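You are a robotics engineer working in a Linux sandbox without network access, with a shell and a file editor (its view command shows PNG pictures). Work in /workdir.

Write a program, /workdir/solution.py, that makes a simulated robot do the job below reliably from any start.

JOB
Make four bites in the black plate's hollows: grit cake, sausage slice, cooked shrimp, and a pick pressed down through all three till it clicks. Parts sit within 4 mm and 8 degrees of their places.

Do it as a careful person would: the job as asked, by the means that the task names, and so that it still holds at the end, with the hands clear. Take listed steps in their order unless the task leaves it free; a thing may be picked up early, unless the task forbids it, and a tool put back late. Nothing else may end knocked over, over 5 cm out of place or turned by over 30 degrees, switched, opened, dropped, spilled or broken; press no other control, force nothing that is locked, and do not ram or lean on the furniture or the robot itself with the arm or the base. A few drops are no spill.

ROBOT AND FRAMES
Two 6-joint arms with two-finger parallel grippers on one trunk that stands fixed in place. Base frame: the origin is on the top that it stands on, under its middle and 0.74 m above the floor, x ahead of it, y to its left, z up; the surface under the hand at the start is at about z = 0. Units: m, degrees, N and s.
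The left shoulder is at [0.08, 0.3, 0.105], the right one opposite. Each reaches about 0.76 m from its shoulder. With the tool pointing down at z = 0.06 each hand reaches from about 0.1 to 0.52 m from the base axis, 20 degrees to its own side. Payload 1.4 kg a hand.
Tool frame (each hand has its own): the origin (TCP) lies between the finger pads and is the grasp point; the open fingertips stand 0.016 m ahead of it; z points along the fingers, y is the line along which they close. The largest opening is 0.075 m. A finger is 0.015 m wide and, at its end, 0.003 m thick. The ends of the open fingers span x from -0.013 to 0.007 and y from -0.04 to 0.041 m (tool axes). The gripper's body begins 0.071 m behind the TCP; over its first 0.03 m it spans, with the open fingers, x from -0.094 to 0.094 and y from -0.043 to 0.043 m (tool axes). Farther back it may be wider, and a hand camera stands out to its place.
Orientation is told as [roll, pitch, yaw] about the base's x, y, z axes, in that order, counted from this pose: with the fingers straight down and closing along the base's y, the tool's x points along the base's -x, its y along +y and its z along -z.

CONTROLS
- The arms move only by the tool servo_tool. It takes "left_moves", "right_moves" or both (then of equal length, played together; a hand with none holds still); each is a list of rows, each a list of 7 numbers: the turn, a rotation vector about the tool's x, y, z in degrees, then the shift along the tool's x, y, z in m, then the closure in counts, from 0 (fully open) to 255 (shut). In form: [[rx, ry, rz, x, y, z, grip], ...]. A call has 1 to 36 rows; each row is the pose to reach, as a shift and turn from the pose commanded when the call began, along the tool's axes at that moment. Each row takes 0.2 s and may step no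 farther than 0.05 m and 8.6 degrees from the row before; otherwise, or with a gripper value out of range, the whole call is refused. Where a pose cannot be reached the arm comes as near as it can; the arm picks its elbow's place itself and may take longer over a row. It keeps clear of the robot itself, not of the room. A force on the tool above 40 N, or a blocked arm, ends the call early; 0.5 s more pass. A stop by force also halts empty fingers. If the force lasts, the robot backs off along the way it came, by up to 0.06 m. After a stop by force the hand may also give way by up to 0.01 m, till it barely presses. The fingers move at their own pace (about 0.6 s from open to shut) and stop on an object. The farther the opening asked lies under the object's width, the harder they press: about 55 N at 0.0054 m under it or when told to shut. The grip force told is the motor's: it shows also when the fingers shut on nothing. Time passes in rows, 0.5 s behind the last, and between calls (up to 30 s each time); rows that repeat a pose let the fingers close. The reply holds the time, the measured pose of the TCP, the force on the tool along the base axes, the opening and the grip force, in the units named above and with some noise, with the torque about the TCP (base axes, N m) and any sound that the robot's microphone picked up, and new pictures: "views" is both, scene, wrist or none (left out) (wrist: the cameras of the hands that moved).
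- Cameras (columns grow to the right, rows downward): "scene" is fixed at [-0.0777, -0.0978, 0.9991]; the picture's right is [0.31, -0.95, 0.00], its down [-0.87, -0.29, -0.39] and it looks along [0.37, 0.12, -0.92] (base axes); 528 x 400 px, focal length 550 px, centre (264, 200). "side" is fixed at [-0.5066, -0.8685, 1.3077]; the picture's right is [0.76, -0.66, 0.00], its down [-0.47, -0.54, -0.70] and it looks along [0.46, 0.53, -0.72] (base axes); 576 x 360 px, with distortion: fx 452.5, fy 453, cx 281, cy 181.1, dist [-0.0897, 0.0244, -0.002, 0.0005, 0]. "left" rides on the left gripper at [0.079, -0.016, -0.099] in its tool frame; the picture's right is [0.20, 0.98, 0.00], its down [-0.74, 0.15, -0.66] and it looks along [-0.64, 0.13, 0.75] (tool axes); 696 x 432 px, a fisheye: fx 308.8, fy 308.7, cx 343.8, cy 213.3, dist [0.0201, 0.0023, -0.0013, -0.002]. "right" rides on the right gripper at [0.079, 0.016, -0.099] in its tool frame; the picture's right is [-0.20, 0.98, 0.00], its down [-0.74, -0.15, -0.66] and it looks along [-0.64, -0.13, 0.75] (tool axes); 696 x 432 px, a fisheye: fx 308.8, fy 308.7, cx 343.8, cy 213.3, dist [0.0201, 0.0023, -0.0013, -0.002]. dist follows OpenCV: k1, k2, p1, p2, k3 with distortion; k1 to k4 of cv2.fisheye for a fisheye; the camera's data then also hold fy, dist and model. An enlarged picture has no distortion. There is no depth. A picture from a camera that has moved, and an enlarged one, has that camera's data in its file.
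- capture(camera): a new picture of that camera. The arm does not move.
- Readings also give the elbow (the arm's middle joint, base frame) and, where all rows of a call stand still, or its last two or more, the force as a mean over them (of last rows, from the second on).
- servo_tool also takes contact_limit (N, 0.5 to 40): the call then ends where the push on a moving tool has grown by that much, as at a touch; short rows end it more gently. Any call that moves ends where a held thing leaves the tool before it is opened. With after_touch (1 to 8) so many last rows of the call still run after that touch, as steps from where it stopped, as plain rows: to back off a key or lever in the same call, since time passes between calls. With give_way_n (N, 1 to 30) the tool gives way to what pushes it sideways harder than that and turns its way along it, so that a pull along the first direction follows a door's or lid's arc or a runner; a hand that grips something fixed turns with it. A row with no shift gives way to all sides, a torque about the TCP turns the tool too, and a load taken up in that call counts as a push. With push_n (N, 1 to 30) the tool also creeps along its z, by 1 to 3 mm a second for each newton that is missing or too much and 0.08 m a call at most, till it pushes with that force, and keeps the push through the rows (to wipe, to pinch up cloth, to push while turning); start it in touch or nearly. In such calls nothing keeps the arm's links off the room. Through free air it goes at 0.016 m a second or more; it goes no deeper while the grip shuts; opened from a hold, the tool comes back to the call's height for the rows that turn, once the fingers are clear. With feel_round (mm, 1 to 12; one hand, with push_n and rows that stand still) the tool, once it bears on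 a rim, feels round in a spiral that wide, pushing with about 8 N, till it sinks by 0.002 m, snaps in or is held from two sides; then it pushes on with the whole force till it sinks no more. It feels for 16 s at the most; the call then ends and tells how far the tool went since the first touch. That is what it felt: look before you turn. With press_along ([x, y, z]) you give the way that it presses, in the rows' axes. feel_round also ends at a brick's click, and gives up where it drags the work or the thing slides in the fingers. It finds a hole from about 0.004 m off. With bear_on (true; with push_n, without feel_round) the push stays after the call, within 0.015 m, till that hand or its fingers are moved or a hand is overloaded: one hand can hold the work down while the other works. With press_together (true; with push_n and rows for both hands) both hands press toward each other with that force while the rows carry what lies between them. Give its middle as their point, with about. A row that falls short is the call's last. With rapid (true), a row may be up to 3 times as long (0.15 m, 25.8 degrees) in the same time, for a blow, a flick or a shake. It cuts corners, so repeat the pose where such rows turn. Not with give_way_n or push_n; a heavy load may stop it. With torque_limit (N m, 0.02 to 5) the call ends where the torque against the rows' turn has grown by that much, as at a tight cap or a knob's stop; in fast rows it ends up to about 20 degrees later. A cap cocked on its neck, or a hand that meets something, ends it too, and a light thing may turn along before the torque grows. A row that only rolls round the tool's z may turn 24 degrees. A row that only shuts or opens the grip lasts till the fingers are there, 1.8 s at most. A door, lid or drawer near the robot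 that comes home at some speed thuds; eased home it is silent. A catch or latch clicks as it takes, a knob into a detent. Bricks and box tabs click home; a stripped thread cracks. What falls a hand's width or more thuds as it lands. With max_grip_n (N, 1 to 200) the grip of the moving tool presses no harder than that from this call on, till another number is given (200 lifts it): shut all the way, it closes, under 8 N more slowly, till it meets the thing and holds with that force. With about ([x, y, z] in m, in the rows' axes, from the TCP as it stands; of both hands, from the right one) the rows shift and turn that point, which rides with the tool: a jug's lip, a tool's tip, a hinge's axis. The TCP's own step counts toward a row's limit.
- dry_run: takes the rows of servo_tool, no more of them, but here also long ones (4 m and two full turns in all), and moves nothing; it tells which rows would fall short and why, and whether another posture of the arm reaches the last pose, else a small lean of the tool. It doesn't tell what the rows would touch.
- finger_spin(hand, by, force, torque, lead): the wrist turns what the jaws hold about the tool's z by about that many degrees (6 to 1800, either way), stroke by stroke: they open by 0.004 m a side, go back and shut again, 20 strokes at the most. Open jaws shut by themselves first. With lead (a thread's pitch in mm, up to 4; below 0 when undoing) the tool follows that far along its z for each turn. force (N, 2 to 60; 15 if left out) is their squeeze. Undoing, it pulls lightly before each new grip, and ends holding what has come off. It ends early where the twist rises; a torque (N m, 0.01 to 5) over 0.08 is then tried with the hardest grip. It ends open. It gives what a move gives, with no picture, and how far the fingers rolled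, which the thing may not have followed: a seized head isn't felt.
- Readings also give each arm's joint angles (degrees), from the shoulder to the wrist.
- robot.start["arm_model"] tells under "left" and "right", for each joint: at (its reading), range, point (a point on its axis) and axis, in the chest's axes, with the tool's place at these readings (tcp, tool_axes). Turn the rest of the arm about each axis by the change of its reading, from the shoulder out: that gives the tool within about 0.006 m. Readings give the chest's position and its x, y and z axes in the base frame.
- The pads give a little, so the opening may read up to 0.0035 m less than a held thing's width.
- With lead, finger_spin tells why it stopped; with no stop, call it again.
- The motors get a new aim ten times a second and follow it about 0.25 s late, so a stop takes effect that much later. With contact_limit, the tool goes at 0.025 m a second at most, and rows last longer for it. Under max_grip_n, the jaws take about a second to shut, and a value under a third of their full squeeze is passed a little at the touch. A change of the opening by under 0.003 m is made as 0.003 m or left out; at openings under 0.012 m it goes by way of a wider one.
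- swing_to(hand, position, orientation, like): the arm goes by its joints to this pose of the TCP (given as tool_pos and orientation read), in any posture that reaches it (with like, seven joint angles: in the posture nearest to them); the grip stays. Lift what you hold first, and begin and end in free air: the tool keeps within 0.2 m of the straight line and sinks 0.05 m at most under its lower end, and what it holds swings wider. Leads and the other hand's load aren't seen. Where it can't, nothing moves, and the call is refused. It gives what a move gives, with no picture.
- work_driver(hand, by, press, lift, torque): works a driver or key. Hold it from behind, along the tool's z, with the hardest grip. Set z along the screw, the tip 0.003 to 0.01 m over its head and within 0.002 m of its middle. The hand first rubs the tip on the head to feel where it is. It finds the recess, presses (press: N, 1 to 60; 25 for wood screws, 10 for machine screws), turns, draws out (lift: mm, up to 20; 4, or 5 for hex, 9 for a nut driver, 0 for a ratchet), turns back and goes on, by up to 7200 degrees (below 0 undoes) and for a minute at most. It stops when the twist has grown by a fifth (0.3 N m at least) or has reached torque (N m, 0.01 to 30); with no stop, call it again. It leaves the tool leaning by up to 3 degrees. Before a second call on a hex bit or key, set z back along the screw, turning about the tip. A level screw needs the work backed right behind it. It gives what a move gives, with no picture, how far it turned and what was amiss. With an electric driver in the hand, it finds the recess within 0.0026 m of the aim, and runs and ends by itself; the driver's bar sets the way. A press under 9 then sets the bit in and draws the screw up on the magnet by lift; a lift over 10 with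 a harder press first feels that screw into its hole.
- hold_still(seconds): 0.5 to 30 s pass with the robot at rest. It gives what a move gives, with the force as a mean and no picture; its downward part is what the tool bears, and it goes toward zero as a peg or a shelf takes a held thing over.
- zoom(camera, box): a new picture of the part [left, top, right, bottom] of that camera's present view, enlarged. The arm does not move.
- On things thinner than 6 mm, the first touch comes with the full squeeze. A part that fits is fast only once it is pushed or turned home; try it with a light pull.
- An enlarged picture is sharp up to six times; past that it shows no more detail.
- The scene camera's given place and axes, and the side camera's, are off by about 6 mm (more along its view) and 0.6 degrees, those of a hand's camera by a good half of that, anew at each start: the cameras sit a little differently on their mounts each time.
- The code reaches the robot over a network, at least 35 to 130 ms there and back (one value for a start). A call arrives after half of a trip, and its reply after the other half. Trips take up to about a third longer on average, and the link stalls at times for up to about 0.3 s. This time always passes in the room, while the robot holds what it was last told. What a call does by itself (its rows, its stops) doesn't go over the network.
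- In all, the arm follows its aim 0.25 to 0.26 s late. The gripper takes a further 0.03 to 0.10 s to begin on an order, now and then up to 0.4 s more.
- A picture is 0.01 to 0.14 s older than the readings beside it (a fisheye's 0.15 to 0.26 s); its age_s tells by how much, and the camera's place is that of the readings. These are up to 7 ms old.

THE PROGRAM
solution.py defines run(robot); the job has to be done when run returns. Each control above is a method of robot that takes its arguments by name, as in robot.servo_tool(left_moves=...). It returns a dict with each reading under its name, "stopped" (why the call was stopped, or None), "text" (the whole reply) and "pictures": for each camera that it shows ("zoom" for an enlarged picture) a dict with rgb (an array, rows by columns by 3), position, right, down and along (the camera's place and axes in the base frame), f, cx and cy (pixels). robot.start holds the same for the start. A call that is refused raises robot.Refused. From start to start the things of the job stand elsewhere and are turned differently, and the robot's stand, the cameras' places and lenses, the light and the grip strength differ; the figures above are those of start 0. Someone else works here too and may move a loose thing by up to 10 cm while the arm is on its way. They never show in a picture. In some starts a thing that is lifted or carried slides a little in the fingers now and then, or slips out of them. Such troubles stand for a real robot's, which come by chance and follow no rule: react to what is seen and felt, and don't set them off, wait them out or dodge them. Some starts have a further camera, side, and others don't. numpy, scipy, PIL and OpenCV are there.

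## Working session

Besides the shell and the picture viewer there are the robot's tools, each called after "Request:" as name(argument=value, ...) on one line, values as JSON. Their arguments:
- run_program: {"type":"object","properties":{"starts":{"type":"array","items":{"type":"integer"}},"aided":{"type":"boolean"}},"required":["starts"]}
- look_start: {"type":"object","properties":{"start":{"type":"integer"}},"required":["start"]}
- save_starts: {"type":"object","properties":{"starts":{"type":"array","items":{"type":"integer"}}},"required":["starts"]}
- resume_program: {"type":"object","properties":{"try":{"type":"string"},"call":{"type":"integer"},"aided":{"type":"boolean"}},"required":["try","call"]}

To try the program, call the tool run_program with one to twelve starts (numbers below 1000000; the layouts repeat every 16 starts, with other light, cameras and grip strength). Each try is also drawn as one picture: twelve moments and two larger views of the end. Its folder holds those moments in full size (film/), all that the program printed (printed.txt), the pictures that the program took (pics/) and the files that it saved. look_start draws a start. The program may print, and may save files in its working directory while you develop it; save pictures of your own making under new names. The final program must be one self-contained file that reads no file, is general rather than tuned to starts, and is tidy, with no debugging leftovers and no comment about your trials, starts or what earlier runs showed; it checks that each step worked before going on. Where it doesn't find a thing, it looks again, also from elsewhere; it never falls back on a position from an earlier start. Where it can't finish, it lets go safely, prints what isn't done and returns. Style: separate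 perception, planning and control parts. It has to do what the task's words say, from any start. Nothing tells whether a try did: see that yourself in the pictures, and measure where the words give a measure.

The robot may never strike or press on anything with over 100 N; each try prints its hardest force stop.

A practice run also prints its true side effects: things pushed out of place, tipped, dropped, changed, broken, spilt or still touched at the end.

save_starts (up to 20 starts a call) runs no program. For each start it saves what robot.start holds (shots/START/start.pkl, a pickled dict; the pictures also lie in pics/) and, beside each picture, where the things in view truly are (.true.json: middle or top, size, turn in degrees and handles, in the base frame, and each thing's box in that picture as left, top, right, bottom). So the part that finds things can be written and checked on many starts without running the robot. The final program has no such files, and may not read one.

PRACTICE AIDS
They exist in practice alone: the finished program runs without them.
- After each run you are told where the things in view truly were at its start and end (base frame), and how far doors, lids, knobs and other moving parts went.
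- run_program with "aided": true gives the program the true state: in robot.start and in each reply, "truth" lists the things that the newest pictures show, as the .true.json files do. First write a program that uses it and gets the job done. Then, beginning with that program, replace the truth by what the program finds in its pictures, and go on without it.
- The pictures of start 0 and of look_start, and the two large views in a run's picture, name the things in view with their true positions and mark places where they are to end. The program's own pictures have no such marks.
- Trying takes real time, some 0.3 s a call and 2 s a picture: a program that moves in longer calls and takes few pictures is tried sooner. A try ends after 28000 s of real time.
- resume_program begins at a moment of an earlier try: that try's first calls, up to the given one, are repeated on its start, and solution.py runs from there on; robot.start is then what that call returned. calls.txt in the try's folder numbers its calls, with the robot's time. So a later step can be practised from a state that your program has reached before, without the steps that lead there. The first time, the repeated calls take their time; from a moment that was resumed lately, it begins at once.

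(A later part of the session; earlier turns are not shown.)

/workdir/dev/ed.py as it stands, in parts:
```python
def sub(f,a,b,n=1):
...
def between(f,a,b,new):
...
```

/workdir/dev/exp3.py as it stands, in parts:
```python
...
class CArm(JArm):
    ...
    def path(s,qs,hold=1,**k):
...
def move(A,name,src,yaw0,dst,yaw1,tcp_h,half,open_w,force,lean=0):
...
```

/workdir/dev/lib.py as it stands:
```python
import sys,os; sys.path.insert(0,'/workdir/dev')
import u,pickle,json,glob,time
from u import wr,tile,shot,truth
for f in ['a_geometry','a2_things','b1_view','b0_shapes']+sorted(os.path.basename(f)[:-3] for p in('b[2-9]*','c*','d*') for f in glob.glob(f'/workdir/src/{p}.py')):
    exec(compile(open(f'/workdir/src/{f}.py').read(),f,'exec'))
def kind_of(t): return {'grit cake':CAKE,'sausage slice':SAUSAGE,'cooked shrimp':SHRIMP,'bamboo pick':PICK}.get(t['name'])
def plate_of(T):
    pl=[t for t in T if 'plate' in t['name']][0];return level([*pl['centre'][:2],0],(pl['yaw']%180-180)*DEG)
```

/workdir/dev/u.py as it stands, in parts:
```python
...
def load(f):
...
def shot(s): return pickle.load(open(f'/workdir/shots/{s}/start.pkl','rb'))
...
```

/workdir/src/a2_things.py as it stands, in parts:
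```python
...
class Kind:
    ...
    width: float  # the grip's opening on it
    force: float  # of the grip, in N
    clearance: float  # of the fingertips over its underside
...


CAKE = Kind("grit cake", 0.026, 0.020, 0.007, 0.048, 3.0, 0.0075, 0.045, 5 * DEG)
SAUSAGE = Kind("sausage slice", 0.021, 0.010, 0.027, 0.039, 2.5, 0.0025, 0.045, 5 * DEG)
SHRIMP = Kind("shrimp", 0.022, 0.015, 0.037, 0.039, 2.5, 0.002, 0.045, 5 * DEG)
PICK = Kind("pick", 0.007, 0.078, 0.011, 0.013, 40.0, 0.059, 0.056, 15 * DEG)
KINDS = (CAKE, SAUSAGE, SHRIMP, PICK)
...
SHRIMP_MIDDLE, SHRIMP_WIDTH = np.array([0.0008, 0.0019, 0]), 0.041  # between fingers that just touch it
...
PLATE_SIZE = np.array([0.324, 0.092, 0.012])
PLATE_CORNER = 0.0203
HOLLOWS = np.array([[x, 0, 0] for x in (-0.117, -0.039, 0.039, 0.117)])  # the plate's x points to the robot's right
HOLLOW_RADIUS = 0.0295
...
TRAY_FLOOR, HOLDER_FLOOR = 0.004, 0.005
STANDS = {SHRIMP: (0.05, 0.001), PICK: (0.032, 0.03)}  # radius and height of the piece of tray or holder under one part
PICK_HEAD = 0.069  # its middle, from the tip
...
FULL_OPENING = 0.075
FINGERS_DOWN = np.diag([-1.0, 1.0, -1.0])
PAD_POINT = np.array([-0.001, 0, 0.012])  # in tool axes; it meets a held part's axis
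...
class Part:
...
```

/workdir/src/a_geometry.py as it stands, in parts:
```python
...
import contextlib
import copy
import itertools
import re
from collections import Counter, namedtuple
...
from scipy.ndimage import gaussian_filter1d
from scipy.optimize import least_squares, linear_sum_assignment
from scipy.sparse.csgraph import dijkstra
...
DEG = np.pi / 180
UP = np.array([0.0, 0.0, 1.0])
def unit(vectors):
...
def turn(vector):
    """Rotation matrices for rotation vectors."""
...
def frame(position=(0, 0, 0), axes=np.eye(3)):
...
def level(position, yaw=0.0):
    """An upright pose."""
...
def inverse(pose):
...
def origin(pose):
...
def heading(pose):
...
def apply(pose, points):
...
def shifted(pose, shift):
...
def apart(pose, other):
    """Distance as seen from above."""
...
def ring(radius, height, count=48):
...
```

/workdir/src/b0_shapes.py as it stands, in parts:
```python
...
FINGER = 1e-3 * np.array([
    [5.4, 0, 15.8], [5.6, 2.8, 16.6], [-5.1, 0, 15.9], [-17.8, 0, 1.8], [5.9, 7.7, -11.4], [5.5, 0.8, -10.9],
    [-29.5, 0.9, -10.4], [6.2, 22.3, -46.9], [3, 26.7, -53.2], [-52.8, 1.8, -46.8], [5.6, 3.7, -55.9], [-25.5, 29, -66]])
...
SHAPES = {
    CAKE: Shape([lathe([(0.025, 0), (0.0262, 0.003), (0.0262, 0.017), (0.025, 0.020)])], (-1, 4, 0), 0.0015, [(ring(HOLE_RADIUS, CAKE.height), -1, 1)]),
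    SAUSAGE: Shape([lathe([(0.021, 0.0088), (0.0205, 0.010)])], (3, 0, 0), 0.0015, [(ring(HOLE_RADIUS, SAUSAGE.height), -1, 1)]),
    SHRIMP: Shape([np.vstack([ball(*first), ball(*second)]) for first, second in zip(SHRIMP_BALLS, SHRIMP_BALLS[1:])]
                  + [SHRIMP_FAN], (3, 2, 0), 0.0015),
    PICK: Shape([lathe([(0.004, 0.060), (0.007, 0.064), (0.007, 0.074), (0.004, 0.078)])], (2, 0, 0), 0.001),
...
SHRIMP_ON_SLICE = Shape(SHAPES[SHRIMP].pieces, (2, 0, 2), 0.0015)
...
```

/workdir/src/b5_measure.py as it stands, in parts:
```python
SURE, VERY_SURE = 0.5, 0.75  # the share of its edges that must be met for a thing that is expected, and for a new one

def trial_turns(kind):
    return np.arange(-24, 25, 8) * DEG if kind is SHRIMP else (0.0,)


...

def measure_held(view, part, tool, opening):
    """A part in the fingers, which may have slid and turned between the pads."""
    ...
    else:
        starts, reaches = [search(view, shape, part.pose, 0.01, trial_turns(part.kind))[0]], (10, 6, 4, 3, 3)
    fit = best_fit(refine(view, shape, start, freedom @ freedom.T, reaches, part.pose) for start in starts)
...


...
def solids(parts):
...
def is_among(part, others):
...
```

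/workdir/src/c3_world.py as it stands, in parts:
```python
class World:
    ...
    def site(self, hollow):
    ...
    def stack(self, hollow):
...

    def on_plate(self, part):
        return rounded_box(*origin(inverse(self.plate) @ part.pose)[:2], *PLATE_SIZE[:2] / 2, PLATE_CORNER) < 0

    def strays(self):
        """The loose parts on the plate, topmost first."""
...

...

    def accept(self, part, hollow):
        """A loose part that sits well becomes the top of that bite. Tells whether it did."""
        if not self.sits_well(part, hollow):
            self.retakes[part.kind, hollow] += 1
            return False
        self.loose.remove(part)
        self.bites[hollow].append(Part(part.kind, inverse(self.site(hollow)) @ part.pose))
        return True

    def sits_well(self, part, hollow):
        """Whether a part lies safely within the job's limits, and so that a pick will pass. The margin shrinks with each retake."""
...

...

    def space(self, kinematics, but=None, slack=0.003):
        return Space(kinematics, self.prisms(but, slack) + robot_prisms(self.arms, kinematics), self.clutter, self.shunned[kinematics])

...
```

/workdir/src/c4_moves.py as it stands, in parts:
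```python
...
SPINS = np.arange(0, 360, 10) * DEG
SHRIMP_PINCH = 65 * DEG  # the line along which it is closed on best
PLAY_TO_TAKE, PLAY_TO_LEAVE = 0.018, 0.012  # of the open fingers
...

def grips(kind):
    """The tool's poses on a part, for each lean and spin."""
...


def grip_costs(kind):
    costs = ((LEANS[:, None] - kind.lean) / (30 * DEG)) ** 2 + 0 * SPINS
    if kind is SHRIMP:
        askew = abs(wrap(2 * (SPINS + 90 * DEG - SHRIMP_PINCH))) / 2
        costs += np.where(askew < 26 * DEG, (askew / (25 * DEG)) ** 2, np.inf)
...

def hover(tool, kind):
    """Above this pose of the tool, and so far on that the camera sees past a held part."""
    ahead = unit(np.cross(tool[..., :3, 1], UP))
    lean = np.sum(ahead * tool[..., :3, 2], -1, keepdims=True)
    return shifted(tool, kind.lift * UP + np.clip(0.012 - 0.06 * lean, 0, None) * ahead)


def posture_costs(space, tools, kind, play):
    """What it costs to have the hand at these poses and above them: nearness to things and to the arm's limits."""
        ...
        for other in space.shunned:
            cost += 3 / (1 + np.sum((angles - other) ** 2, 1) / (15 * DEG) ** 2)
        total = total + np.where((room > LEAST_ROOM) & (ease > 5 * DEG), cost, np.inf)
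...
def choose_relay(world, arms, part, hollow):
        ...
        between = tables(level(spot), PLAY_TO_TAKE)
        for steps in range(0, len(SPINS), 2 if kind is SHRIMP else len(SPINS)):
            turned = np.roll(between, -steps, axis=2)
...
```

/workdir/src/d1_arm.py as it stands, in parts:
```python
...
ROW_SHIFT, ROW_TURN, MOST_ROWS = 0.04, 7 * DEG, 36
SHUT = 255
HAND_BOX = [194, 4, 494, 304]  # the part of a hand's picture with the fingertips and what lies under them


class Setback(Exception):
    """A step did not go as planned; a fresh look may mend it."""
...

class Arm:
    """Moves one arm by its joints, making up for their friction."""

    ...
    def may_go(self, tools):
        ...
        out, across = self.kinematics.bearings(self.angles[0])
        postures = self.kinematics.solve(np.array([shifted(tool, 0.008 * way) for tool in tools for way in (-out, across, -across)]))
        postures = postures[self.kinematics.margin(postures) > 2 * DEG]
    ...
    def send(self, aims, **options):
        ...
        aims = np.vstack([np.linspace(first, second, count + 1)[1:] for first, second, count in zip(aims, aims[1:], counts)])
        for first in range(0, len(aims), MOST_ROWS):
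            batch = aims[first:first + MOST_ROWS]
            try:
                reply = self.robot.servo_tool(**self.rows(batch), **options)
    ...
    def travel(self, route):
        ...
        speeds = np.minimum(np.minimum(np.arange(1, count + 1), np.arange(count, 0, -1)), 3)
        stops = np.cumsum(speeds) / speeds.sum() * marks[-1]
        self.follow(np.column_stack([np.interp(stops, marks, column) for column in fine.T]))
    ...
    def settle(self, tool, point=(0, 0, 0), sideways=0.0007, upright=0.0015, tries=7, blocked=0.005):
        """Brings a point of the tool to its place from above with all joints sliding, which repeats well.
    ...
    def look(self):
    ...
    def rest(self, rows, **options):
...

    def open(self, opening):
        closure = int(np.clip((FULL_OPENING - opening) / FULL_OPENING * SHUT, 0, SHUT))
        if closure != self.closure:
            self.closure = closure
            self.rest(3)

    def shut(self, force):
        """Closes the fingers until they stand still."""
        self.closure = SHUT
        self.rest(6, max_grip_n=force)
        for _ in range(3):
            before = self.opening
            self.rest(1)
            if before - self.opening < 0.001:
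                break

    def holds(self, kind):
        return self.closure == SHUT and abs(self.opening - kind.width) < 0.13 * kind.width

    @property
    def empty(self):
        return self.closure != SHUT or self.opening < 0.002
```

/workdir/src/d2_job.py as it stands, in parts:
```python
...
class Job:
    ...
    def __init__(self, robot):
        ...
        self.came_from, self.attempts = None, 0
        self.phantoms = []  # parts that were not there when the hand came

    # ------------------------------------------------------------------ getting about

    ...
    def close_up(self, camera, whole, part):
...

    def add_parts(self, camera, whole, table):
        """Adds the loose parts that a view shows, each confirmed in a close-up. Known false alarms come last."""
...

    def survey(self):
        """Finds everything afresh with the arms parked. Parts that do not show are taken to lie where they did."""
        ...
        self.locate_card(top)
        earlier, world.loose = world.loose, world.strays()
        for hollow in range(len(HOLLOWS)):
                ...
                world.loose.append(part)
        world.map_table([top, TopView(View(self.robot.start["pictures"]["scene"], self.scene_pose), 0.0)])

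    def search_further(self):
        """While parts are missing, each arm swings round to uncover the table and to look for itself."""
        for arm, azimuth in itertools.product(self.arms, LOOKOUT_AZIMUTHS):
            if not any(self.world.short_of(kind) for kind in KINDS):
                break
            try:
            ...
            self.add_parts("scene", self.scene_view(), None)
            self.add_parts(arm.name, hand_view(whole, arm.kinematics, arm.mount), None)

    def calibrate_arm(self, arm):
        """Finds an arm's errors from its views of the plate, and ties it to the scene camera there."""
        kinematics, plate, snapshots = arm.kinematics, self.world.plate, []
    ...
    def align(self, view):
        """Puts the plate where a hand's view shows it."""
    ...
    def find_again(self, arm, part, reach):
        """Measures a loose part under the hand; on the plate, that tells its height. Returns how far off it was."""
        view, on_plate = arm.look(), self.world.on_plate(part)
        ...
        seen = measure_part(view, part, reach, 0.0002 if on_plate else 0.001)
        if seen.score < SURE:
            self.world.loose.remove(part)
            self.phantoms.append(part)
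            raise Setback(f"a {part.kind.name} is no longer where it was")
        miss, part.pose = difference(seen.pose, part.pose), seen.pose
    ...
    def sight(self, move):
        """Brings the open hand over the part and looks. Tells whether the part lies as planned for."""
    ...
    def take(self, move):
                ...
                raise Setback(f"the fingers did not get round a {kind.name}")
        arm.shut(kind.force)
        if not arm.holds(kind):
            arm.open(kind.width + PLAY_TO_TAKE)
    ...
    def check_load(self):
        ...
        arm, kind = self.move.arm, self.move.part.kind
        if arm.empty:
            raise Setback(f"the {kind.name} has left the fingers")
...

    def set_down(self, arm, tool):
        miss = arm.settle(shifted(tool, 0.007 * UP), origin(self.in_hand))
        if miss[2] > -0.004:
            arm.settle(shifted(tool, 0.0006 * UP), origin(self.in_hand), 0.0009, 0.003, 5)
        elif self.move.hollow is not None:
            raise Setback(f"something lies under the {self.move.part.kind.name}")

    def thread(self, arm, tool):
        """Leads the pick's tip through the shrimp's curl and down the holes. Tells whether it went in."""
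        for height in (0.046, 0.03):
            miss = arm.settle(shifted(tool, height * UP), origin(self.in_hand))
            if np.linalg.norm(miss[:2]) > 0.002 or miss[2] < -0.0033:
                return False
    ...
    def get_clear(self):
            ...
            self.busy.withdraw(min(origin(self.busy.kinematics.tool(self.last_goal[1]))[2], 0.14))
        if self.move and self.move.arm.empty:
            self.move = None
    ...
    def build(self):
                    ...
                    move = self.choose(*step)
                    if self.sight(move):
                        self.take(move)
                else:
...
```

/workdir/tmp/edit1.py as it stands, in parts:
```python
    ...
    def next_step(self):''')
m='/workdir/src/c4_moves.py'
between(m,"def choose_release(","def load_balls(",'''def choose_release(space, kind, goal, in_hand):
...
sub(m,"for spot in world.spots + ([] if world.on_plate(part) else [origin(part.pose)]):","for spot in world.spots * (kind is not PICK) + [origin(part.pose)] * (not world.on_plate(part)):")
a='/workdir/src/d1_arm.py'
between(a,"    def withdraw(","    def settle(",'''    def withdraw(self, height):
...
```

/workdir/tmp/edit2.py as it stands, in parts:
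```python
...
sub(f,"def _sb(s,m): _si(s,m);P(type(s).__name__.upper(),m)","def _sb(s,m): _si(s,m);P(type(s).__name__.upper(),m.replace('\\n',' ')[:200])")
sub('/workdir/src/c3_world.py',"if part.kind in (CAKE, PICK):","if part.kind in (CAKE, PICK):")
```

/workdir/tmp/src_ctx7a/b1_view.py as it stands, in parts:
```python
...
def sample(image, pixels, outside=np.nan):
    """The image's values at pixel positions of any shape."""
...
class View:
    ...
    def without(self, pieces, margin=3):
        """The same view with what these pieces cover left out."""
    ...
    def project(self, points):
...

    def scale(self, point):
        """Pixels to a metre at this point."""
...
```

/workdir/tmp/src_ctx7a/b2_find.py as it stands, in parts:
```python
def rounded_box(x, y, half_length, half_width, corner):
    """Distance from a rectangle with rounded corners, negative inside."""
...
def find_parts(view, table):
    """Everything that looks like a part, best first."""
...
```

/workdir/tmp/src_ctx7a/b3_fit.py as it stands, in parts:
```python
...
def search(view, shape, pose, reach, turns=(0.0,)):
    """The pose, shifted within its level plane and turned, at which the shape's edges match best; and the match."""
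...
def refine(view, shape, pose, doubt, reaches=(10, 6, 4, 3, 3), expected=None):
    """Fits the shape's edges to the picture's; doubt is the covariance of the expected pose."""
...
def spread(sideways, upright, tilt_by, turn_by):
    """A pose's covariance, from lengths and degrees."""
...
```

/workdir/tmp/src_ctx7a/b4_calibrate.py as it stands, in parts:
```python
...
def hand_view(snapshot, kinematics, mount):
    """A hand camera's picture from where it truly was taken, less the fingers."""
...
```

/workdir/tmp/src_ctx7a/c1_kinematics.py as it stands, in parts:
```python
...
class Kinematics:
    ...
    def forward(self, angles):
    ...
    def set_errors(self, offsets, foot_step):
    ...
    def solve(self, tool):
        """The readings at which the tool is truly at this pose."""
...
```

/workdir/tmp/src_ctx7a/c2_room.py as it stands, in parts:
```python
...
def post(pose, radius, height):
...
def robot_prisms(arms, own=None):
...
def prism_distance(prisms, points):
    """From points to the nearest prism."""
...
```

View /workdir/tmp/a.png

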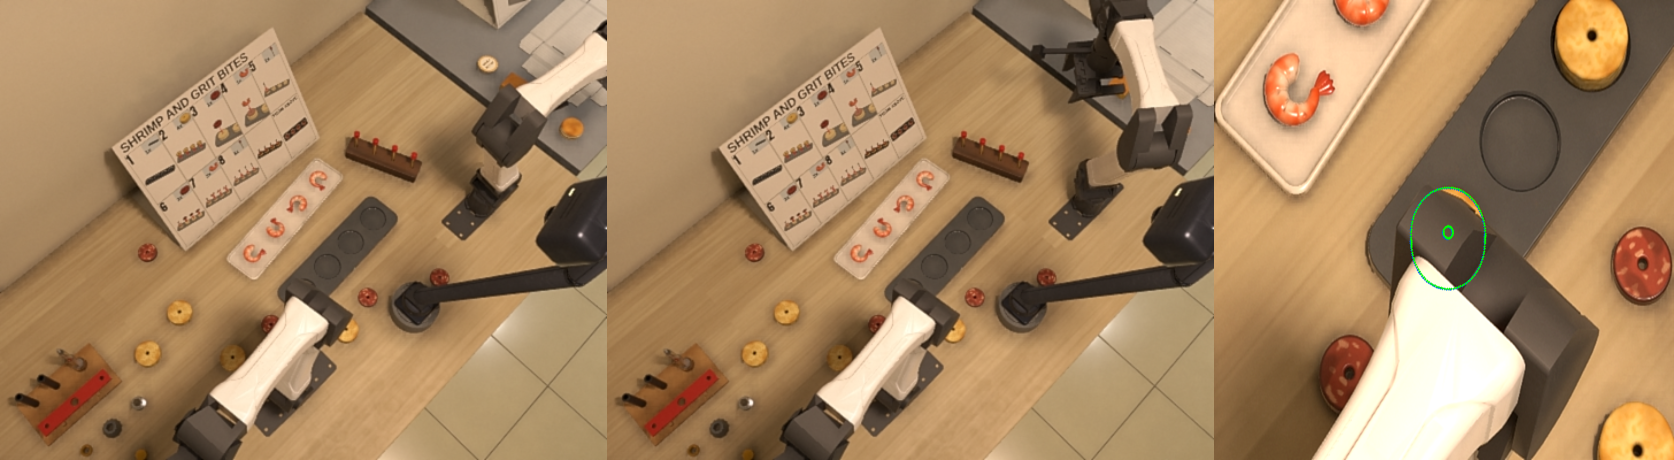

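```bash
cd /workdir && cat > tmp/near3.py <<'E'
import sys; sys.path.insert(0,"/workdir/dev")
from lib import *
class R: start=shot(11)
K=Arm(R,'right').kinematics
L=[l for l in pickle.load(open(f'runs/041_start11/log.pkl','rb')) if l['tag']=='near'][0]['out']
Q=np.array([o[5] for o in L]);bad=np.array([o[7] is not None for o in L]);row=np.array([o[7][0] if o[7] else 9 for o in L]);sh=np.array([o[7][2] if o[7] else 0 for o in L])
K.set_errors(np.zeros(6),np.zeros(6));K.true=lambda q:q
ce,ra,wa,(s_,e_)=Space(K,[]).balls(Q,0.057,())
tool=K.forward(Q)
# positions of the two fingertips relative to the base
for i in np.argsort(Q[:,0]):
    if row[i]>=8 and Q[i,0]<-50*DEG and abs(Q[i,5])<40*DEG:
        f=(ce[i,[0,13]]-K.base)*1e3;w=(ce[i,32]-K.base)*1e3
        print((Q[i]/DEG).round(),'tips',f[0].round(),f[1].round(),'cam',((ce[i,31]-K.base)*1e3).round(),'BAD %.0f'%(sh[i]*1e3) if bad[i] else '')
E
python tmp/near3.py; python - <<'E'
import sys; sys.path.insert(0,"/workdir/dev")
from lib import *
s=shot(11);print(s['chest position'],s['arm_model']['right']['point'][:3],[k for k in s])
E
```

```text
[-88.  -0. 121.  91.  18. -26.] tips [105. -88.  60.] [ 52. -58.  60.] cam [ 89. -82. 208.] BAD 9
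[-86.  -4. 126.  83.  16. -30.] tips [104. -88.  34.] [ 51. -58.  33.] cam [ 98. -66. 181.] BAD 17
[-86.  -7. 122.  89.  16. -30.] tips [105. -87.  59.] [ 51. -57.  58.] cam [ 98. -66. 206.] BAD 8
[-82. -13. 128.  81.  13. -35.] tips [104. -87.  32.] [ 51. -57.  31.] cam [108. -48. 175.] BAD 15
[-82. -15. 124.  88.  13. -35.] tips [104. -86.  57.] [ 51. -57.  56.] cam [108. -48. 200.] BAD 5
[-77.  12. 120.  82.  14. -18.] tips [105. -78.  15.] [ 45. -68.  15.] cam [ 88. -79. 163.] BAD 9
[-77.   9. 118.  87.  14. -18.] tips [105. -78.  35.] [ 45. -67.  35.] cam [ 88. -78. 183.] BAD 8
[-77.   5. 115.  93.  14. -18.] tips [106. -77.  61.] [ 45. -67.  60.] cam [ 89. -78. 208.] 
[-75.   4. 123.  79.  12. -21.] tips [105. -77.  14.] [ 44. -67.  13.] cam [ 91. -60. 161.] BAD 12
[-75.   1. 121.  84.  12. -21.] tips [105. -77.  34.] [ 45. -67.  33.] cam [ 92. -60. 181.] BAD 9
[-75.  -2. 118.  91.  12. -21.] tips [105. -76.  59.] [ 45. -66.  58.] cam [ 92. -60. 206.] 
[-73.  -5. 127.  76.   9. -25.] tips [104. -76.  12.] [ 44. -67.  11.] cam [ 95. -39. 156.] BAD 16
[-72.  -7. 124.  82.   9. -25.] tips [105. -76.  32.] [ 44. -66.  31.] cam [ 95. -39. 176.] BAD 10
[-72. -10. 120.  89.  10. -25.] tips [105. -76.  57.] [ 45. -66.  56.] cam [ 95. -39. 201.] 
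[-68. -16. 131.  74.   6. -30.] tips [104. -76.   9.] [ 44. -67.   9.] cam [ 99. -15. 145.] BAD 20
[-68. -18. 128.  79.   6. -31.] tips [104. -75.  29.] [ 44. -66.  29.] cam [ 99. -15. 165.] BAD 11
[-68. -20. 123.  86.   6. -31.] tips [105. -75.  54.] [ 44. -66.  54.] cam [ 99. -14. 190.] 
[-66.  15. 116.  84.   9. -11.] tips [102. -67.  15.] [ 42. -78.  15.] cam [ 87. -74. 163.] 
[-66.  12. 114.  89.   9. -11.] tips [103. -67.  36.] [ 43. -78.  35.] cam [ 87. -74. 183.] 
[-66.   9. 111.  95.   9. -11.] tips [103. -66.  61.] [ 43. -78.  60.] cam [ 87. -74. 208.] 
[-65.   8. 120.  81.   8. -12.] tips [102. -66.  14.] [ 42. -78.  13.] cam [ 83. -56. 161.] 
[-65.   5. 117.  86.   8. -13.] tips [102. -66.  34.] [ 42. -77.  33.] cam [ 84. -56. 181.] BAD 3
[-64.   2. 114.  92.   8. -13.] tips [103. -66.  59.] [ 43. -77.  58.] cam [ 84. -55. 206.] 
[-63.  -1. 124.  77.   6. -15.] tips [102. -66.  12.] [ 42. -77.  11.] cam [ 80. -35. 156.] BAD 3
[-63.  -4. 121.  83.   6. -15.] tips [102. -66.  32.] [ 42. -77.  31.] cam [ 80. -35. 176.] BAD 3
[-63.  -6. 117.  89.   6. -15.] tips [102. -65.  57.] [ 42. -77.  56.] cam [ 80. -35. 201.] BAD 4
[-61. -27. 135.  73.   0. -37.] tips [103. -76.   7.] [ 43. -67.   7.] cam [102.   7. 130.] BAD 22
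[-61. -28. 131.  78.   0. -38.] tips [104. -75.  27.] [ 43. -66.  27.] cam [103.   8. 150.] BAD 12
[-61. -29. 126.  84.   0. -38.] tips [104. -75.  52.] [ 44. -66.  52.] cam [103.   8. 175.] BAD 4
[-60. -12. 129.  74.   4. -18.] tips [101. -66.   9.] [ 41. -77.   9.] cam [ 75. -11. 145.] BAD 10
[-60. -15. 126.  79.   4. -18.] tips [101. -65.  29.] [ 42. -77.  29.] cam [ 75. -11. 165.] BAD 6
[-60. -17. 121.  86.   4. -18.] tips [102. -65.  54.] [ 42. -77.  54.] cam [ 76. -10. 190.] BAD 4
[-56. -24. 134.  71.   0. -22.] tips [101. -66.   7.] [ 41. -78.   7.] cam [ 71.  12. 131.] BAD 15
[-56. -26. 130.  77.   0. -23.] tips [101. -65.  27.] [ 41. -78.  27.] cam [ 71.  12. 151.] BAD 9
[-56. -27. 125.  83.   0. -23.] tips [101. -65.  52.] [ 42. -77.  52.] cam [ 72.  12. 176.] BAD 4
[-55.  17. 114.  85.   4.  -3.] tips [ 96. -58.  15.] [ 44. -89.  14.] cam [ 84. -71. 163.] 
[-55.  14. 112.  90.   4.  -3.] tips [ 96. -58.  36.] [ 44. -89.  34.] cam [ 84. -71. 183.] 
[-55.  11. 109.  96.   4.  -3.] tips [ 97. -57.  61.] [ 44. -88.  59.] cam [ 84. -70. 208.] 
[-54.  10. 118.  82.   3.  -4.] tips [ 96. -57.  14.] [ 43. -88.  13.] cam [ 74. -55. 161.] 
[-54.   7. 115.  87.   3.  -4.] tips [ 96. -57.  34.] [ 43. -88.  33.] cam [ 75. -54. 181.] 
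[-54.   4. 112.  93.   3.  -4.] tips [ 96. -57.  59.] [ 44. -88.  58.] cam [ 75. -54. 206.] 
[-54.   1. 122.  78.   3.  -5.] tips [ 95. -57.  12.] [ 43. -88.  11.] cam [ 64. -36. 156.] 
[-53.  -1. 119.  83.   3.  -5.] tips [ 96. -57.  32.] [ 43. -88.  31.] cam [ 64. -36. 176.] 
[-53.  -4. 116.  90.   3.  -5.] tips [ 96. -56.  57.] [ 44. -88.  56.] cam [ 65. -36. 201.] 
[-52. -13. 125.  79.   2.  -6.] tips [ 95. -56.  29.] [ 43. -88.  29.] cam [ 52. -15. 165.] BAD 12
[-52. -15. 120.  86.   2.  -6.] tips [ 96. -56.  54.] [ 44. -88.  54.] cam [ 52. -14. 190.] 
[-52. -33. 137.  71.  -3. -26.] tips [101. -66.   6.] [ 41. -78.   7.] cam [ 68.  25. 119.] BAD 19
[-52. -34. 133.  76.  -3. -26.] tips [101. -66.  26.] [ 41. -78.  27.] cam [ 69.  26. 139.] BAD 11
[-52. -35. 128.  82.  -3. -27.] tips [101. -65.  51.] [ 41. -78.  52.] cam [ 69.  26. 164.] BAD 4
[-50. -26. 125.  83.   0.  -8.] tips [ 96. -56.  52.] [ 44. -88.  52.] cam [ 41.   5. 176.] BAD 12
[0.0001, -0.0, 0.105] [[0.06, -0.3, -0.0409], [0.073, -0.3152, 0.0], [0.073, -0.3152, 0.0]] ['stopped', 'text', 'clock', 'left_tool_pos', 'left_orientation', 'left_ft_force', 'left_wrist_torque', 'left_opening', 'left_grasp_force', 'left_joint angles', 'left_elbow', 'right_tool_pos', 'right_orientation', 'right_ft_force', 'right_wrist_torque', 'right_opening', 'right_grasp_force', 'right_joint angles', 'right_elbow', 'chest position', 'chest axes', 'pictures', 'arm_model']
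```

```bash
cd /workdir && cp -r src tmp/src_ctx9a && cat dev/ed.py && cat > tmp/edit3.py <<'E'
import sys; sys.path.insert(0,"/workdir/dev")
from ed import *
sub('a_geometry','import copy\nimport itertools','import copy\nimport functools\nimport itertools')
sub('a_geometry','import least_squares, linear_sum_assignment','import least_squares, linear_sum_assignment, linprog')
sub('a2_things','0.027, 0.039, 2.5, 0.0025','0.027, 0.039, 2.0, 0.0025')
sub('a2_things','0.037, 0.039, 2.5, 0.002','0.037, 0.039, 1.5, 0.002')
sub('a2_things','0.048, 3.0, 0.0075','0.047, 3.0, 0.006')
sub('a2_things','force: float  # of the grip, in N','force: float  # at which the fingers stop closing, in N')
sub('a2_things','SHRIMP: (0.05, 0.001)','SHRIMP: (0.05, 0.0)')

# ---- perception
between('b5_measure','def trial_turns','def measure_held','''def trial_turns(kind, most=24):
    return np.arange(-most, most + 1, 8) * DEG if kind is SHRIMP else (0.0,)


def measure_part(view, part, reach, height_doubt=0.001, most_turn=24):
    """A part that stands within reach of where it is expected. Its score is the share of its edges that were met."""
    shape = SHRIMP_ON_SLICE if part.kind is SHRIMP and origin(part.pose)[2] > 0.03 else SHAPES[part.kind]
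    pose = search(view, shape, part.pose, reach, trial_turns(part.kind, most_turn))[0]
    fit = refine(view, shape, pose, spread(0.01, height_doubt, 0.1, 20 if part.kind is SHRIMP else 0.01))
    return Part(part.kind, level(origin(fit.pose), heading(fit.pose)), fit.support)


''')
sub('b5_measure','''[search(view, shape, part.pose, 0.01, trial_turns(part.kind))[0]], (10''','''[part.pose, search(view, shape, part.pose, 0.01, trial_turns(part.kind))[0]], (10''')

# ---- world
between('c3_world','    def on_plate','    def strays','''    def beyond_plate(self, points):
        local = apply(inverse(self.plate), points)
        return rounded_box(local[..., 0], local[..., 1], *PLATE_SIZE[:2] / 2, PLATE_CORNER)

    def on_plate(self, part):
        return self.beyond_plate(origin(part.pose)) < 0.7 * part.kind.radius

    def ground(self, points, kind):
        """The height of what a part of this kind would lie on at these points; minus infinity for the table."""
        spots = frame(points)
        in_hollow = np.min([apart(spots, self.site(hollow)) for hollow in range(len(HOLLOWS))], axis=0) < HOLLOW_RADIUS
        heights = np.where(self.beyond_plate(points) < 0, origin(self.plate)[2] + np.where(in_hollow, CAKE.seat, PLATE_SIZE[2]), -np.inf)
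        for part in self.placed() + self.loose:
            if KINDS.index(part.kind) < KINDS.index(kind):
                heights = np.where(apart(spots, part.pose) < part.kind.radius, np.maximum(heights, origin(part.pose)[2] + part.kind.height), heights)
        return heights

    def laid(self, part, eye):
        """The pose of a part that was seen from eye, moved along that line of sight until it lies on something."""
        kind, top = part.kind, origin(part.pose) + part.kind.height * UP
        underside = np.vstack([ring(share * kind.radius, 0, 24) for share in (0.3, 0.6, 0.92)])

        def at(height, slope=(0, 0)):
            place = top + (top - eye) * (height + kind.height - top[2]) / (top - eye)[2]
            return frame(place, turn([slope[1], -slope[0], 0])) @ level(-kind.height * UP, heading(part.pose))

        for height in np.arange(0.045, 0.002, -0.001):
            ground = self.ground(origin(at(height)) + underside, kind)
            if ground.max() >= height:
                *slope, middle = linprog(UP, -(underside + UP), -ground.clip(0), bounds=[(-0.7, 0.7)] * 2 + [(0, None)]).x
                if middle >= height:
                    return at(min(middle, height + 0.001), slope)
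        return at(np.clip(origin(part.pose)[2], -0.001, TRAY_FLOOR + 0.001))

''')
between('c3_world','    def accept','    def sits_well','''    def accept(self, part, hollow):
        """A loose part that sits well becomes the top of that bite. Tells whether it did."""
        if not self.sits_well(part, hollow):
            return False
        self.loose.remove(part)
        self.bites[hollow].append(Part(part.kind, inverse(self.site(hollow)) @ part.pose))
        return True

''')
sub('c3_world','''    def space(self, kinematics''','''    def in_sight(self, part, eye):
        """Whether nothing of the parked robot stands between eye and a part."""
        return prism_distance(robot_prisms(self.arms), np.linspace(origin(part.pose), eye, 50)).min() > 0.04

    def space(self, kinematics''')

# ---- moves
between('c4_moves','LEANS = ','SHRIMP_PINCH','''# The hand leans about the line along which it closes; in tight spots that line is canted a little as well.
LEANS, CANTS = DEG * np.transpose([(lean, 0) for lean in (-35, -28, -20, -10, 0, 7, 15, 22, 29, 35, 40, 44, 48)]
                                  + [(lean, cant) for lean in (-35, 37, 43) for cant in (-6, 6)])
SPINS = np.arange(0, 360, 5) * DEG
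''')
between('c4_moves','def grips','    if kind is SHRIMP:\n        askew','''@functools.cache
def grips(kind):
    """The tool's poses on a part, for each lean and spin."""
    axes = turn(np.outer(SPINS, UP)) @ (turn(np.outer(CANTS, [1, 0, 0])) @ turn(np.outer(-LEANS, [0, 1, 0])))[:, None] @ FINGERS_DOWN
    lowest = (axes @ (FINGER * [1, 0, 1] - PAD_POINT).T)[..., 2, :].min(-1) - abs(CANTS[:, None]) * kind.width / 4
    return frame(np.multiply.outer(kind.clearance - lowest, UP) - axes @ PAD_POINT + SHRIMP_MIDDLE * (kind is SHRIMP), axes)


@functools.cache
def grip_costs(kind):
    costs = ((LEANS[:, None] - kind.lean) / (30 * DEG)) ** 2 + (CANTS[:, None] / (4 * DEG)) ** 2 + 0 * SPINS
    if kind is PICK:
        costs[CANTS != 0] = np.inf
''')
between('c4_moves','def hover','def posture_costs','''def hover(tool, kind):
    """Above this pose of the tool, and so far on that the camera sees past a held part; a steeply leaning hand stays back."""
    ahead = unit(np.cross(tool[..., :3, 1], UP))
    lean = np.sum(ahead * tool[..., :3, 2], -1, keepdims=True)
    return shifted(tool, kind.lift * UP + np.interp(lean, [-1, 0.2, 0.5, 1], [0.072, 0, 0, -0.05]) * ahead)


''')
sub('c4_moves','''            cost += 3 / (1 + np.sum((angles - other) ** 2, 1) / (15 * DEG) ** 2)''','''            nearness = np.sum((angles - other) ** 2, 1)
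            cost += 1 / (1 + nearness / (15 * DEG) ** 2) + 3 * np.exp(-nearness / (7 * DEG) ** 2)''')
sub('c4_moves','range(0, len(SPINS), 2 if kind','range(0, len(SPINS), 4 if kind')

# ---- arm
sub('d1_arm','SHUT = 255\n','SHUT = 255\nFIRM_GRIP, NO_GRIP = 2.5, 0.6  # in N\n')
sub('d1_arm','0.008 * way','0.004 * way')
sub('d1_arm','''        for first in range(0, len(aims), MOST_ROWS):
            batch = aims[first:first + MOST_ROWS]
''','''        for batch in np.array_split(aims, 1 + (len(aims) - 1) // MOST_ROWS):
''')
sub('d1_arm','stops = np.cumsum(speeds) / speeds.sum() * marks[-1]','stops = np.cumsum([*speeds, 0, 0]) / speeds.sum() * marks[-1]')
s=open('/workdir/src/d1_arm.py').read();s=s[:s.index('    def open(self')]+'''    def open(self, opening):
        if self.closure != closure_for(opening):
            self.closure = closure_for(opening)
            self.rest(3)

    def shut(self, force):
        """Closes the fingers until they stand still."""
        self.closure = SHUT
        self.rest(6, max_grip_n=force)
        for _ in range(3):
            before = self.opening
            self.rest(1)
            if before - self.opening < 0.001:
                break

    def feel(self):
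        """The grip's force, as a mean of some readings."""
        return np.mean([self.squeeze] + [self.robot.hold_still(seconds=0.5)[f"{self.name}_grasp_force"] for _ in range(2)])

    def grasp(self, kind):
        """The fingers pass their force limit by varying amounts, so it is set low and they close anew until the hold is firm.

        On food they are then told to stay where they are, lest they bite deeper when it shifts.
        """
        self.shut(kind.force)
        for more in (0.3, 0.6, 1.0, 1.5):
            if self.feel() > FIRM_GRIP:
                break
            self.open(self.opening + 0.009)
            self.shut(kind.force + more)
        if kind is not PICK:
            self.closure = closure_for(self.opening)

    def holds(self, kind):
        return abs(self.opening - kind.width) < 0.14 * kind.width

    def is_empty(self):
        return self.opening < 0.002 or (self.squeeze < 2 * NO_GRIP and self.feel() < NO_GRIP)
'''
s=s.replace('''class Arm:
''','''def closure_for(opening):
    return int(np.clip(np.round((1 - opening / FULL_OPENING) * SHUT), 0, SHUT))


class Arm:
''');open('/workdir/src/d1_arm.py','w').write(s)

# ---- job
sub('d2_job','''        self.phantoms = []  # parts that were not there when the hand came
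''','''        self.phantoms = []  # parts that were not there when the hand came
        self.maybes = []  # doubtful finds since the last survey
''')
between('d2_job','    def add_parts','    def survey','''    def locate_part(self, view, part, reach, most_turn=24):
        """Measures a loose part; anew if it cannot lie at the height that was expected."""
        for _ in range(2):
            expected = origin(part.pose)[2]
            part = measure_part(view, part, reach, 0.0002 if self.world.on_plate(part) else 0.001, most_turn)
            if part.kind is not PICK:
                part.pose = self.world.laid(part, origin(view.pose))
            if abs(origin(part.pose)[2] - expected) < 0.002:
                break
            reach, most_turn = 0.006, 8
        return part

    def add_parts(self, camera, whole, table):
        """Adds the loose parts that a view shows, each confirmed in a close-up. What fell may also lie on a bite."""
        world = self.world
        candidates = [(part, 0.008) for part in find_parts(whole.without(solids(world.loose + world.placed()), 1), table)]
        candidates += [(Part(kind, world.site(hollow) @ level(KINDS[len(bite)].seat * UP)), 0.045, 180)
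                       for hollow, bite in enumerate(world.bites) if bite for kind in KINDS[len(bite):-1]]
        for candidate, *reach in candidates:
            if world.short_of(candidate.kind) and not is_among(candidate, world.loose) and whole.shows(origin(candidate.pose)):
                part = self.locate_part(self.close_up(camera, whole, candidate), candidate, *reach)
                if not is_among(part, world.loose):
                    (world.loose if part.score > VERY_SURE and not is_among(part, self.phantoms) else self.maybes).append(part)

    def add_if_short(self, parts):
        for part in parts:
            if self.world.short_of(part.kind) and not is_among(part, self.world.loose):
                self.world.loose.append(part)

    def review_bite(self, whole, hollow):
        """Strikes off the parts of a bite that no longer show there, unless something covers them."""
        world = self.world
        for part in reversed(world.stack(hollow)):
            if not world.in_sight(part, origin(whole.pose)) or any(apart(part.pose, stray.pose) < 0.04 for stray in world.strays()):
                break
            if measure_part(self.close_up("scene", whole, part), part, 0.004, 0.0002).score > SURE:
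                break
            world.bites[hollow].pop()

''')
between('d2_job','        earlier, world.loose = ','        world.map_table','''        earlier, world.loose, self.maybes = world.loose, world.strays(), []
        self.add_parts("scene", view, top.table)
        placed = len(world.placed())
        for hollow in range(len(HOLLOWS)):
            self.review_bite(view, hollow)
        if len(world.placed()) < placed:
            self.add_parts("scene", view, top.table)
        self.add_if_short(earlier)
''')
sub('d2_job','''            self.add_parts(arm.name, hand_view(whole, arm.kinematics, arm.mount), None)
''','''            self.add_parts(arm.name, hand_view(whole, arm.kinematics, arm.mount), None)
        doubts = {part: 0.1 * sum(is_among(part, [other]) for other in self.phantoms) - part.score for part in self.maybes}
        self.add_if_short(part for part in sorted(doubts, key=doubts.get) if part.score > 0.8 * SURE)
''')
sub('d2_job','''to uncover the table and to look for itself."""''','''to uncover the table and to look for itself.

        If that does not help, the likeliest of the doubtful finds are taken on trust.
        """''')
between('d2_job','''        """Measures a loose part under the hand; on''','        if seen.score < SURE:\n            self.world.loose.remove','''        """Measures a loose part under the hand. Returns how far off it was."""
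        view = arm.look()
        if self.world.on_plate(part):
            self.align(view)
        seen = self.locate_part(view, part, reach)
''')
sub('d2_job','''        arm.shut(kind.force)
''','''        arm.grasp(kind)
''')
sub('d2_job','''        self.world.loose.remove(part)
        off_middle''','''        self.world.loose.remove(part)
        self.world.retakes[kind, move.hollow] += self.world.on_plate(part)
        off_middle''')
sub('d2_job','if arm.empty:','if arm.is_empty():')
sub('d2_job','self.move.arm.empty:','self.move.arm.is_empty():')
sub('d2_job','''            if seen.score < SURE:
                raise Setback(f"the {part.kind.name} of bite''','''            if seen.score < SURE:
                self.world.bites[hollow].pop()
                raise Setback(f"the {part.kind.name} of bite''')
between('d2_job','    def set_down','    def thread','''    def set_down(self, arm, tool):
        """Brings the part just over its place. It must not be pressed on, or the hand would sink as the fingers open."""
        point = origin(self.in_hand)
        short = -arm.settle(shifted(tool, 0.007 * UP), point)[2] + 0.007
        if short < 0.011:
            short = -arm.settle(shifted(tool, 0.0012 * UP), point, 0.0009, 0.003, 5)[2] + 0.0012
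        elif self.move.hollow is not None:
            raise Setback(f"something lies under the {self.move.part.kind.name}")
        if short > 0.0026:
            arm.settle(shifted(tool, (short + 0.001) * UP), point, 0.0009, 0.003, 5)

''')
sub('d2_job','''                    if self.sight(move):
                        self.take(move)''','''                    if self.sight(move) and not (move.hollow is not None and self.world.accept(move.part, move.hollow)):
                        self.take(move)''')
sub('b1_view','''    def scale(self, point):''','''    def shows(self, point):
        return sample(self.hidden, self.project(point[None]), 1)[0] == 0

    def scale(self, point):''')
E
python tmp/edit3.py && sed -i 's/\bshort\b/height/g' /dev/null; python -c "
import sys; sys.path.insert(0,'/workdir/dev')
from lib import *"; grep -n "short" src/d2_job.py | head -20
```

```text
def sub(f,a,b,n=1):
    s=open(f).read(); assert a in s,(f,a); open(f,'w').write(s.replace(a,b,n))
def between(f,a,b,new):
    s=open(f).read();i=s.index(a);j=s.index(b,i) if b else len(s);open(f,'w').write(s[:i]+new+s[j:])
85:            if world.short_of(candidate.kind) and not is_among(candidate, world.loose):
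111:            if world.short_of(part.kind) and not is_among(part, world.loose):
118:            if not any(self.world.short_of(kind) for kind in KINDS):Traceback (most recent call last):
  File "/workdir/tmp/edit3.py", line 3, in <module>
    sub('a_geometry','import copy\nimport itertools','import copy\nimport functools\nimport itertools')
    ~~~^^^^^^^^^^^^^^^^^^^^^^^^^^^^^^^^^^^^^^^^^^^^^^^^^^^^^^^^^^^^^^^^^^^^^^^^^^^^^^^^^^^^^^^^^^^^^^^^
  File "/workdir/dev/ed.py", line 2, in sub
    s=open(f).read(); assert a in s,(f,a); open(f,'w').write(s.replace(a,b,n))
      ~~~~^^^
FileNotFoundError: [Errno 2] No such file or directory: 'a_geometry'
```

```bash
cd /workdir && cat > dev/ed.py <<'E'
def path(f): return f if '/' in f or f.endswith('.py') else f'/workdir/src/{f}.py'
def sub(f,a,b,n=1):
    f=path(f);s=open(f).read(); assert a in s,(f,a); open(f,'w').write(s.replace(a,b,n))
def between(f,a,b,new):
    f=path(f);s=open(f).read();i=s.index(a);j=s.index(b,i) if b else len(s);open(f,'w').write(s[:i]+new+s[j:])
E
python - <<'E'
s=open('/workdir/tmp/edit3.py').read()
i=s.index("        point = origin(self.in_hand)\n        short");j=s.index("''')",i)
s=s[:i]+'''        def lower_to(height, *tolerances):
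            return height - arm.settle(shifted(tool, height * UP), origin(self.in_hand), *tolerances)[2]

        reached = lower_to(0.007)
        if reached < 0.011:
            reached = lower_to(0.0012, 0.0009, 0.003, 5)
        elif self.move.hollow is not None:
            raise Setback(f"something lies under the {self.move.part.kind.name}")
        if reached > 0.0026:
            lower_to(reached + 0.001, 0.0009, 0.003, 5)

'''+s[j:]
open('/workdir/tmp/edit3.py','w').write(s)
E
python tmp/edit3.py && python -c "
import sys; sys.path.insert(0,'/workdir/dev')
from lib import *" && cat > tmp/plan7.py <<'E'
import sys; sys.path.insert(0,"/workdir/tmp")
from plan2 import *
for s in map(int,sys.argv[1:]):
    arms,W=world(s)
    P=[p for p in W.loose if p.kind is PICK]
    if len(P)==3:
        d=origin(P[2].pose)-origin(P[1].pose);W.loose.append(Part(PICK,shifted(P[2].pose,d)));W.stands.append(post(level((origin(P[2].pose)+d)*[1,1,0]),*STANDS[PICK]))
    for p in W.loose:
        t0=time.time()
        c=[(posture_costs(W.space(a.kinematics,p),p.pose@grips(p.kind),p.kind,PLAY_TO_TAKE)+grip_costs(p.kind)) for a in arms];i=np.argmin([x.min() for x in c]);K=arms[i].kinematics
        if c[i].min()>2:
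            print(s,p.kind.name[:4],origin(p.pose)[:2],arms[i].name,'n',np.isfinite(c[i]).sum(),'t %.2f'%(time.time()-t0))
            for j in np.argsort(c[i].ravel())[:int(min(np.isfinite(c[i]).sum(),30 if s==11 else 4))]:
                a,b=np.unravel_index(j,c[i].shape);tl=p.pose@grips(p.kind)[a,b];Q=K.solve(np.array([tl,hover(tl,p.kind)]))
                print('    %.1f'%c[i][a,b],round(LEANS[a]/DEG),round(CANTS[a]/DEG),round(SPINS[b]/DEG),(Q/DEG).round().tolist(),W.space(K,p).rate(Q,p.kind.width+PLAY_TO_TAKE)[0].round(2))
E
python tmp/plan7.py 4 11 15 0 2 9 10 12 | cut -c1-150
```

```text
[([0.536, -0.2], np.float64(0.94)), ([0.536, -0.2], np.float64(0.94)), ([0.539, -0.2], np.float64(0.94)), ([0.536, -0.2], np.float64(0.94))]
4 saus [ 0.615 -0.477] right n 1 t 0.04
    5.7 43 -6 0 [[-25.0, 61.0, 28.0, 68.0, 38.0, 64.0], [-27.0, 61.0, 16.0, 80.0, 38.0, 66.0]] [0.49 1.48]
[([0.544, -0.097], np.float64(0.94)), ([0.538, -0.098], np.float64(0.96)), ([0.544, -0.099], np.float64(0.91))]
[([0.442, 0.098], np.float64(0.82)), ([0.438, 0.097], np.float64(0.88))]
[([0.486, 0.002], np.float64(0.82)), ([0.485, 0.003], np.float64(0.96)), ([0.485, 0.003], np.float64(0.86)), ([0.486, 0.002], np.float64(0.84))]
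[([0.545, 0.199], np.float64(0.96))]
[([0.529, 0.098], np.float64(0.61)), ([0.529, 0.131], np.float64(0.91))]
[([0.542, 0.099], np.float64(0.92)), ([0.542, 0.1], np.float64(0.9)), ([0.537, 0.103], np.float64(0.93))]
[([0.523, 0.084], np.float64(0.88)), ([0.523, 0.084], np.float64(0.95))]
```

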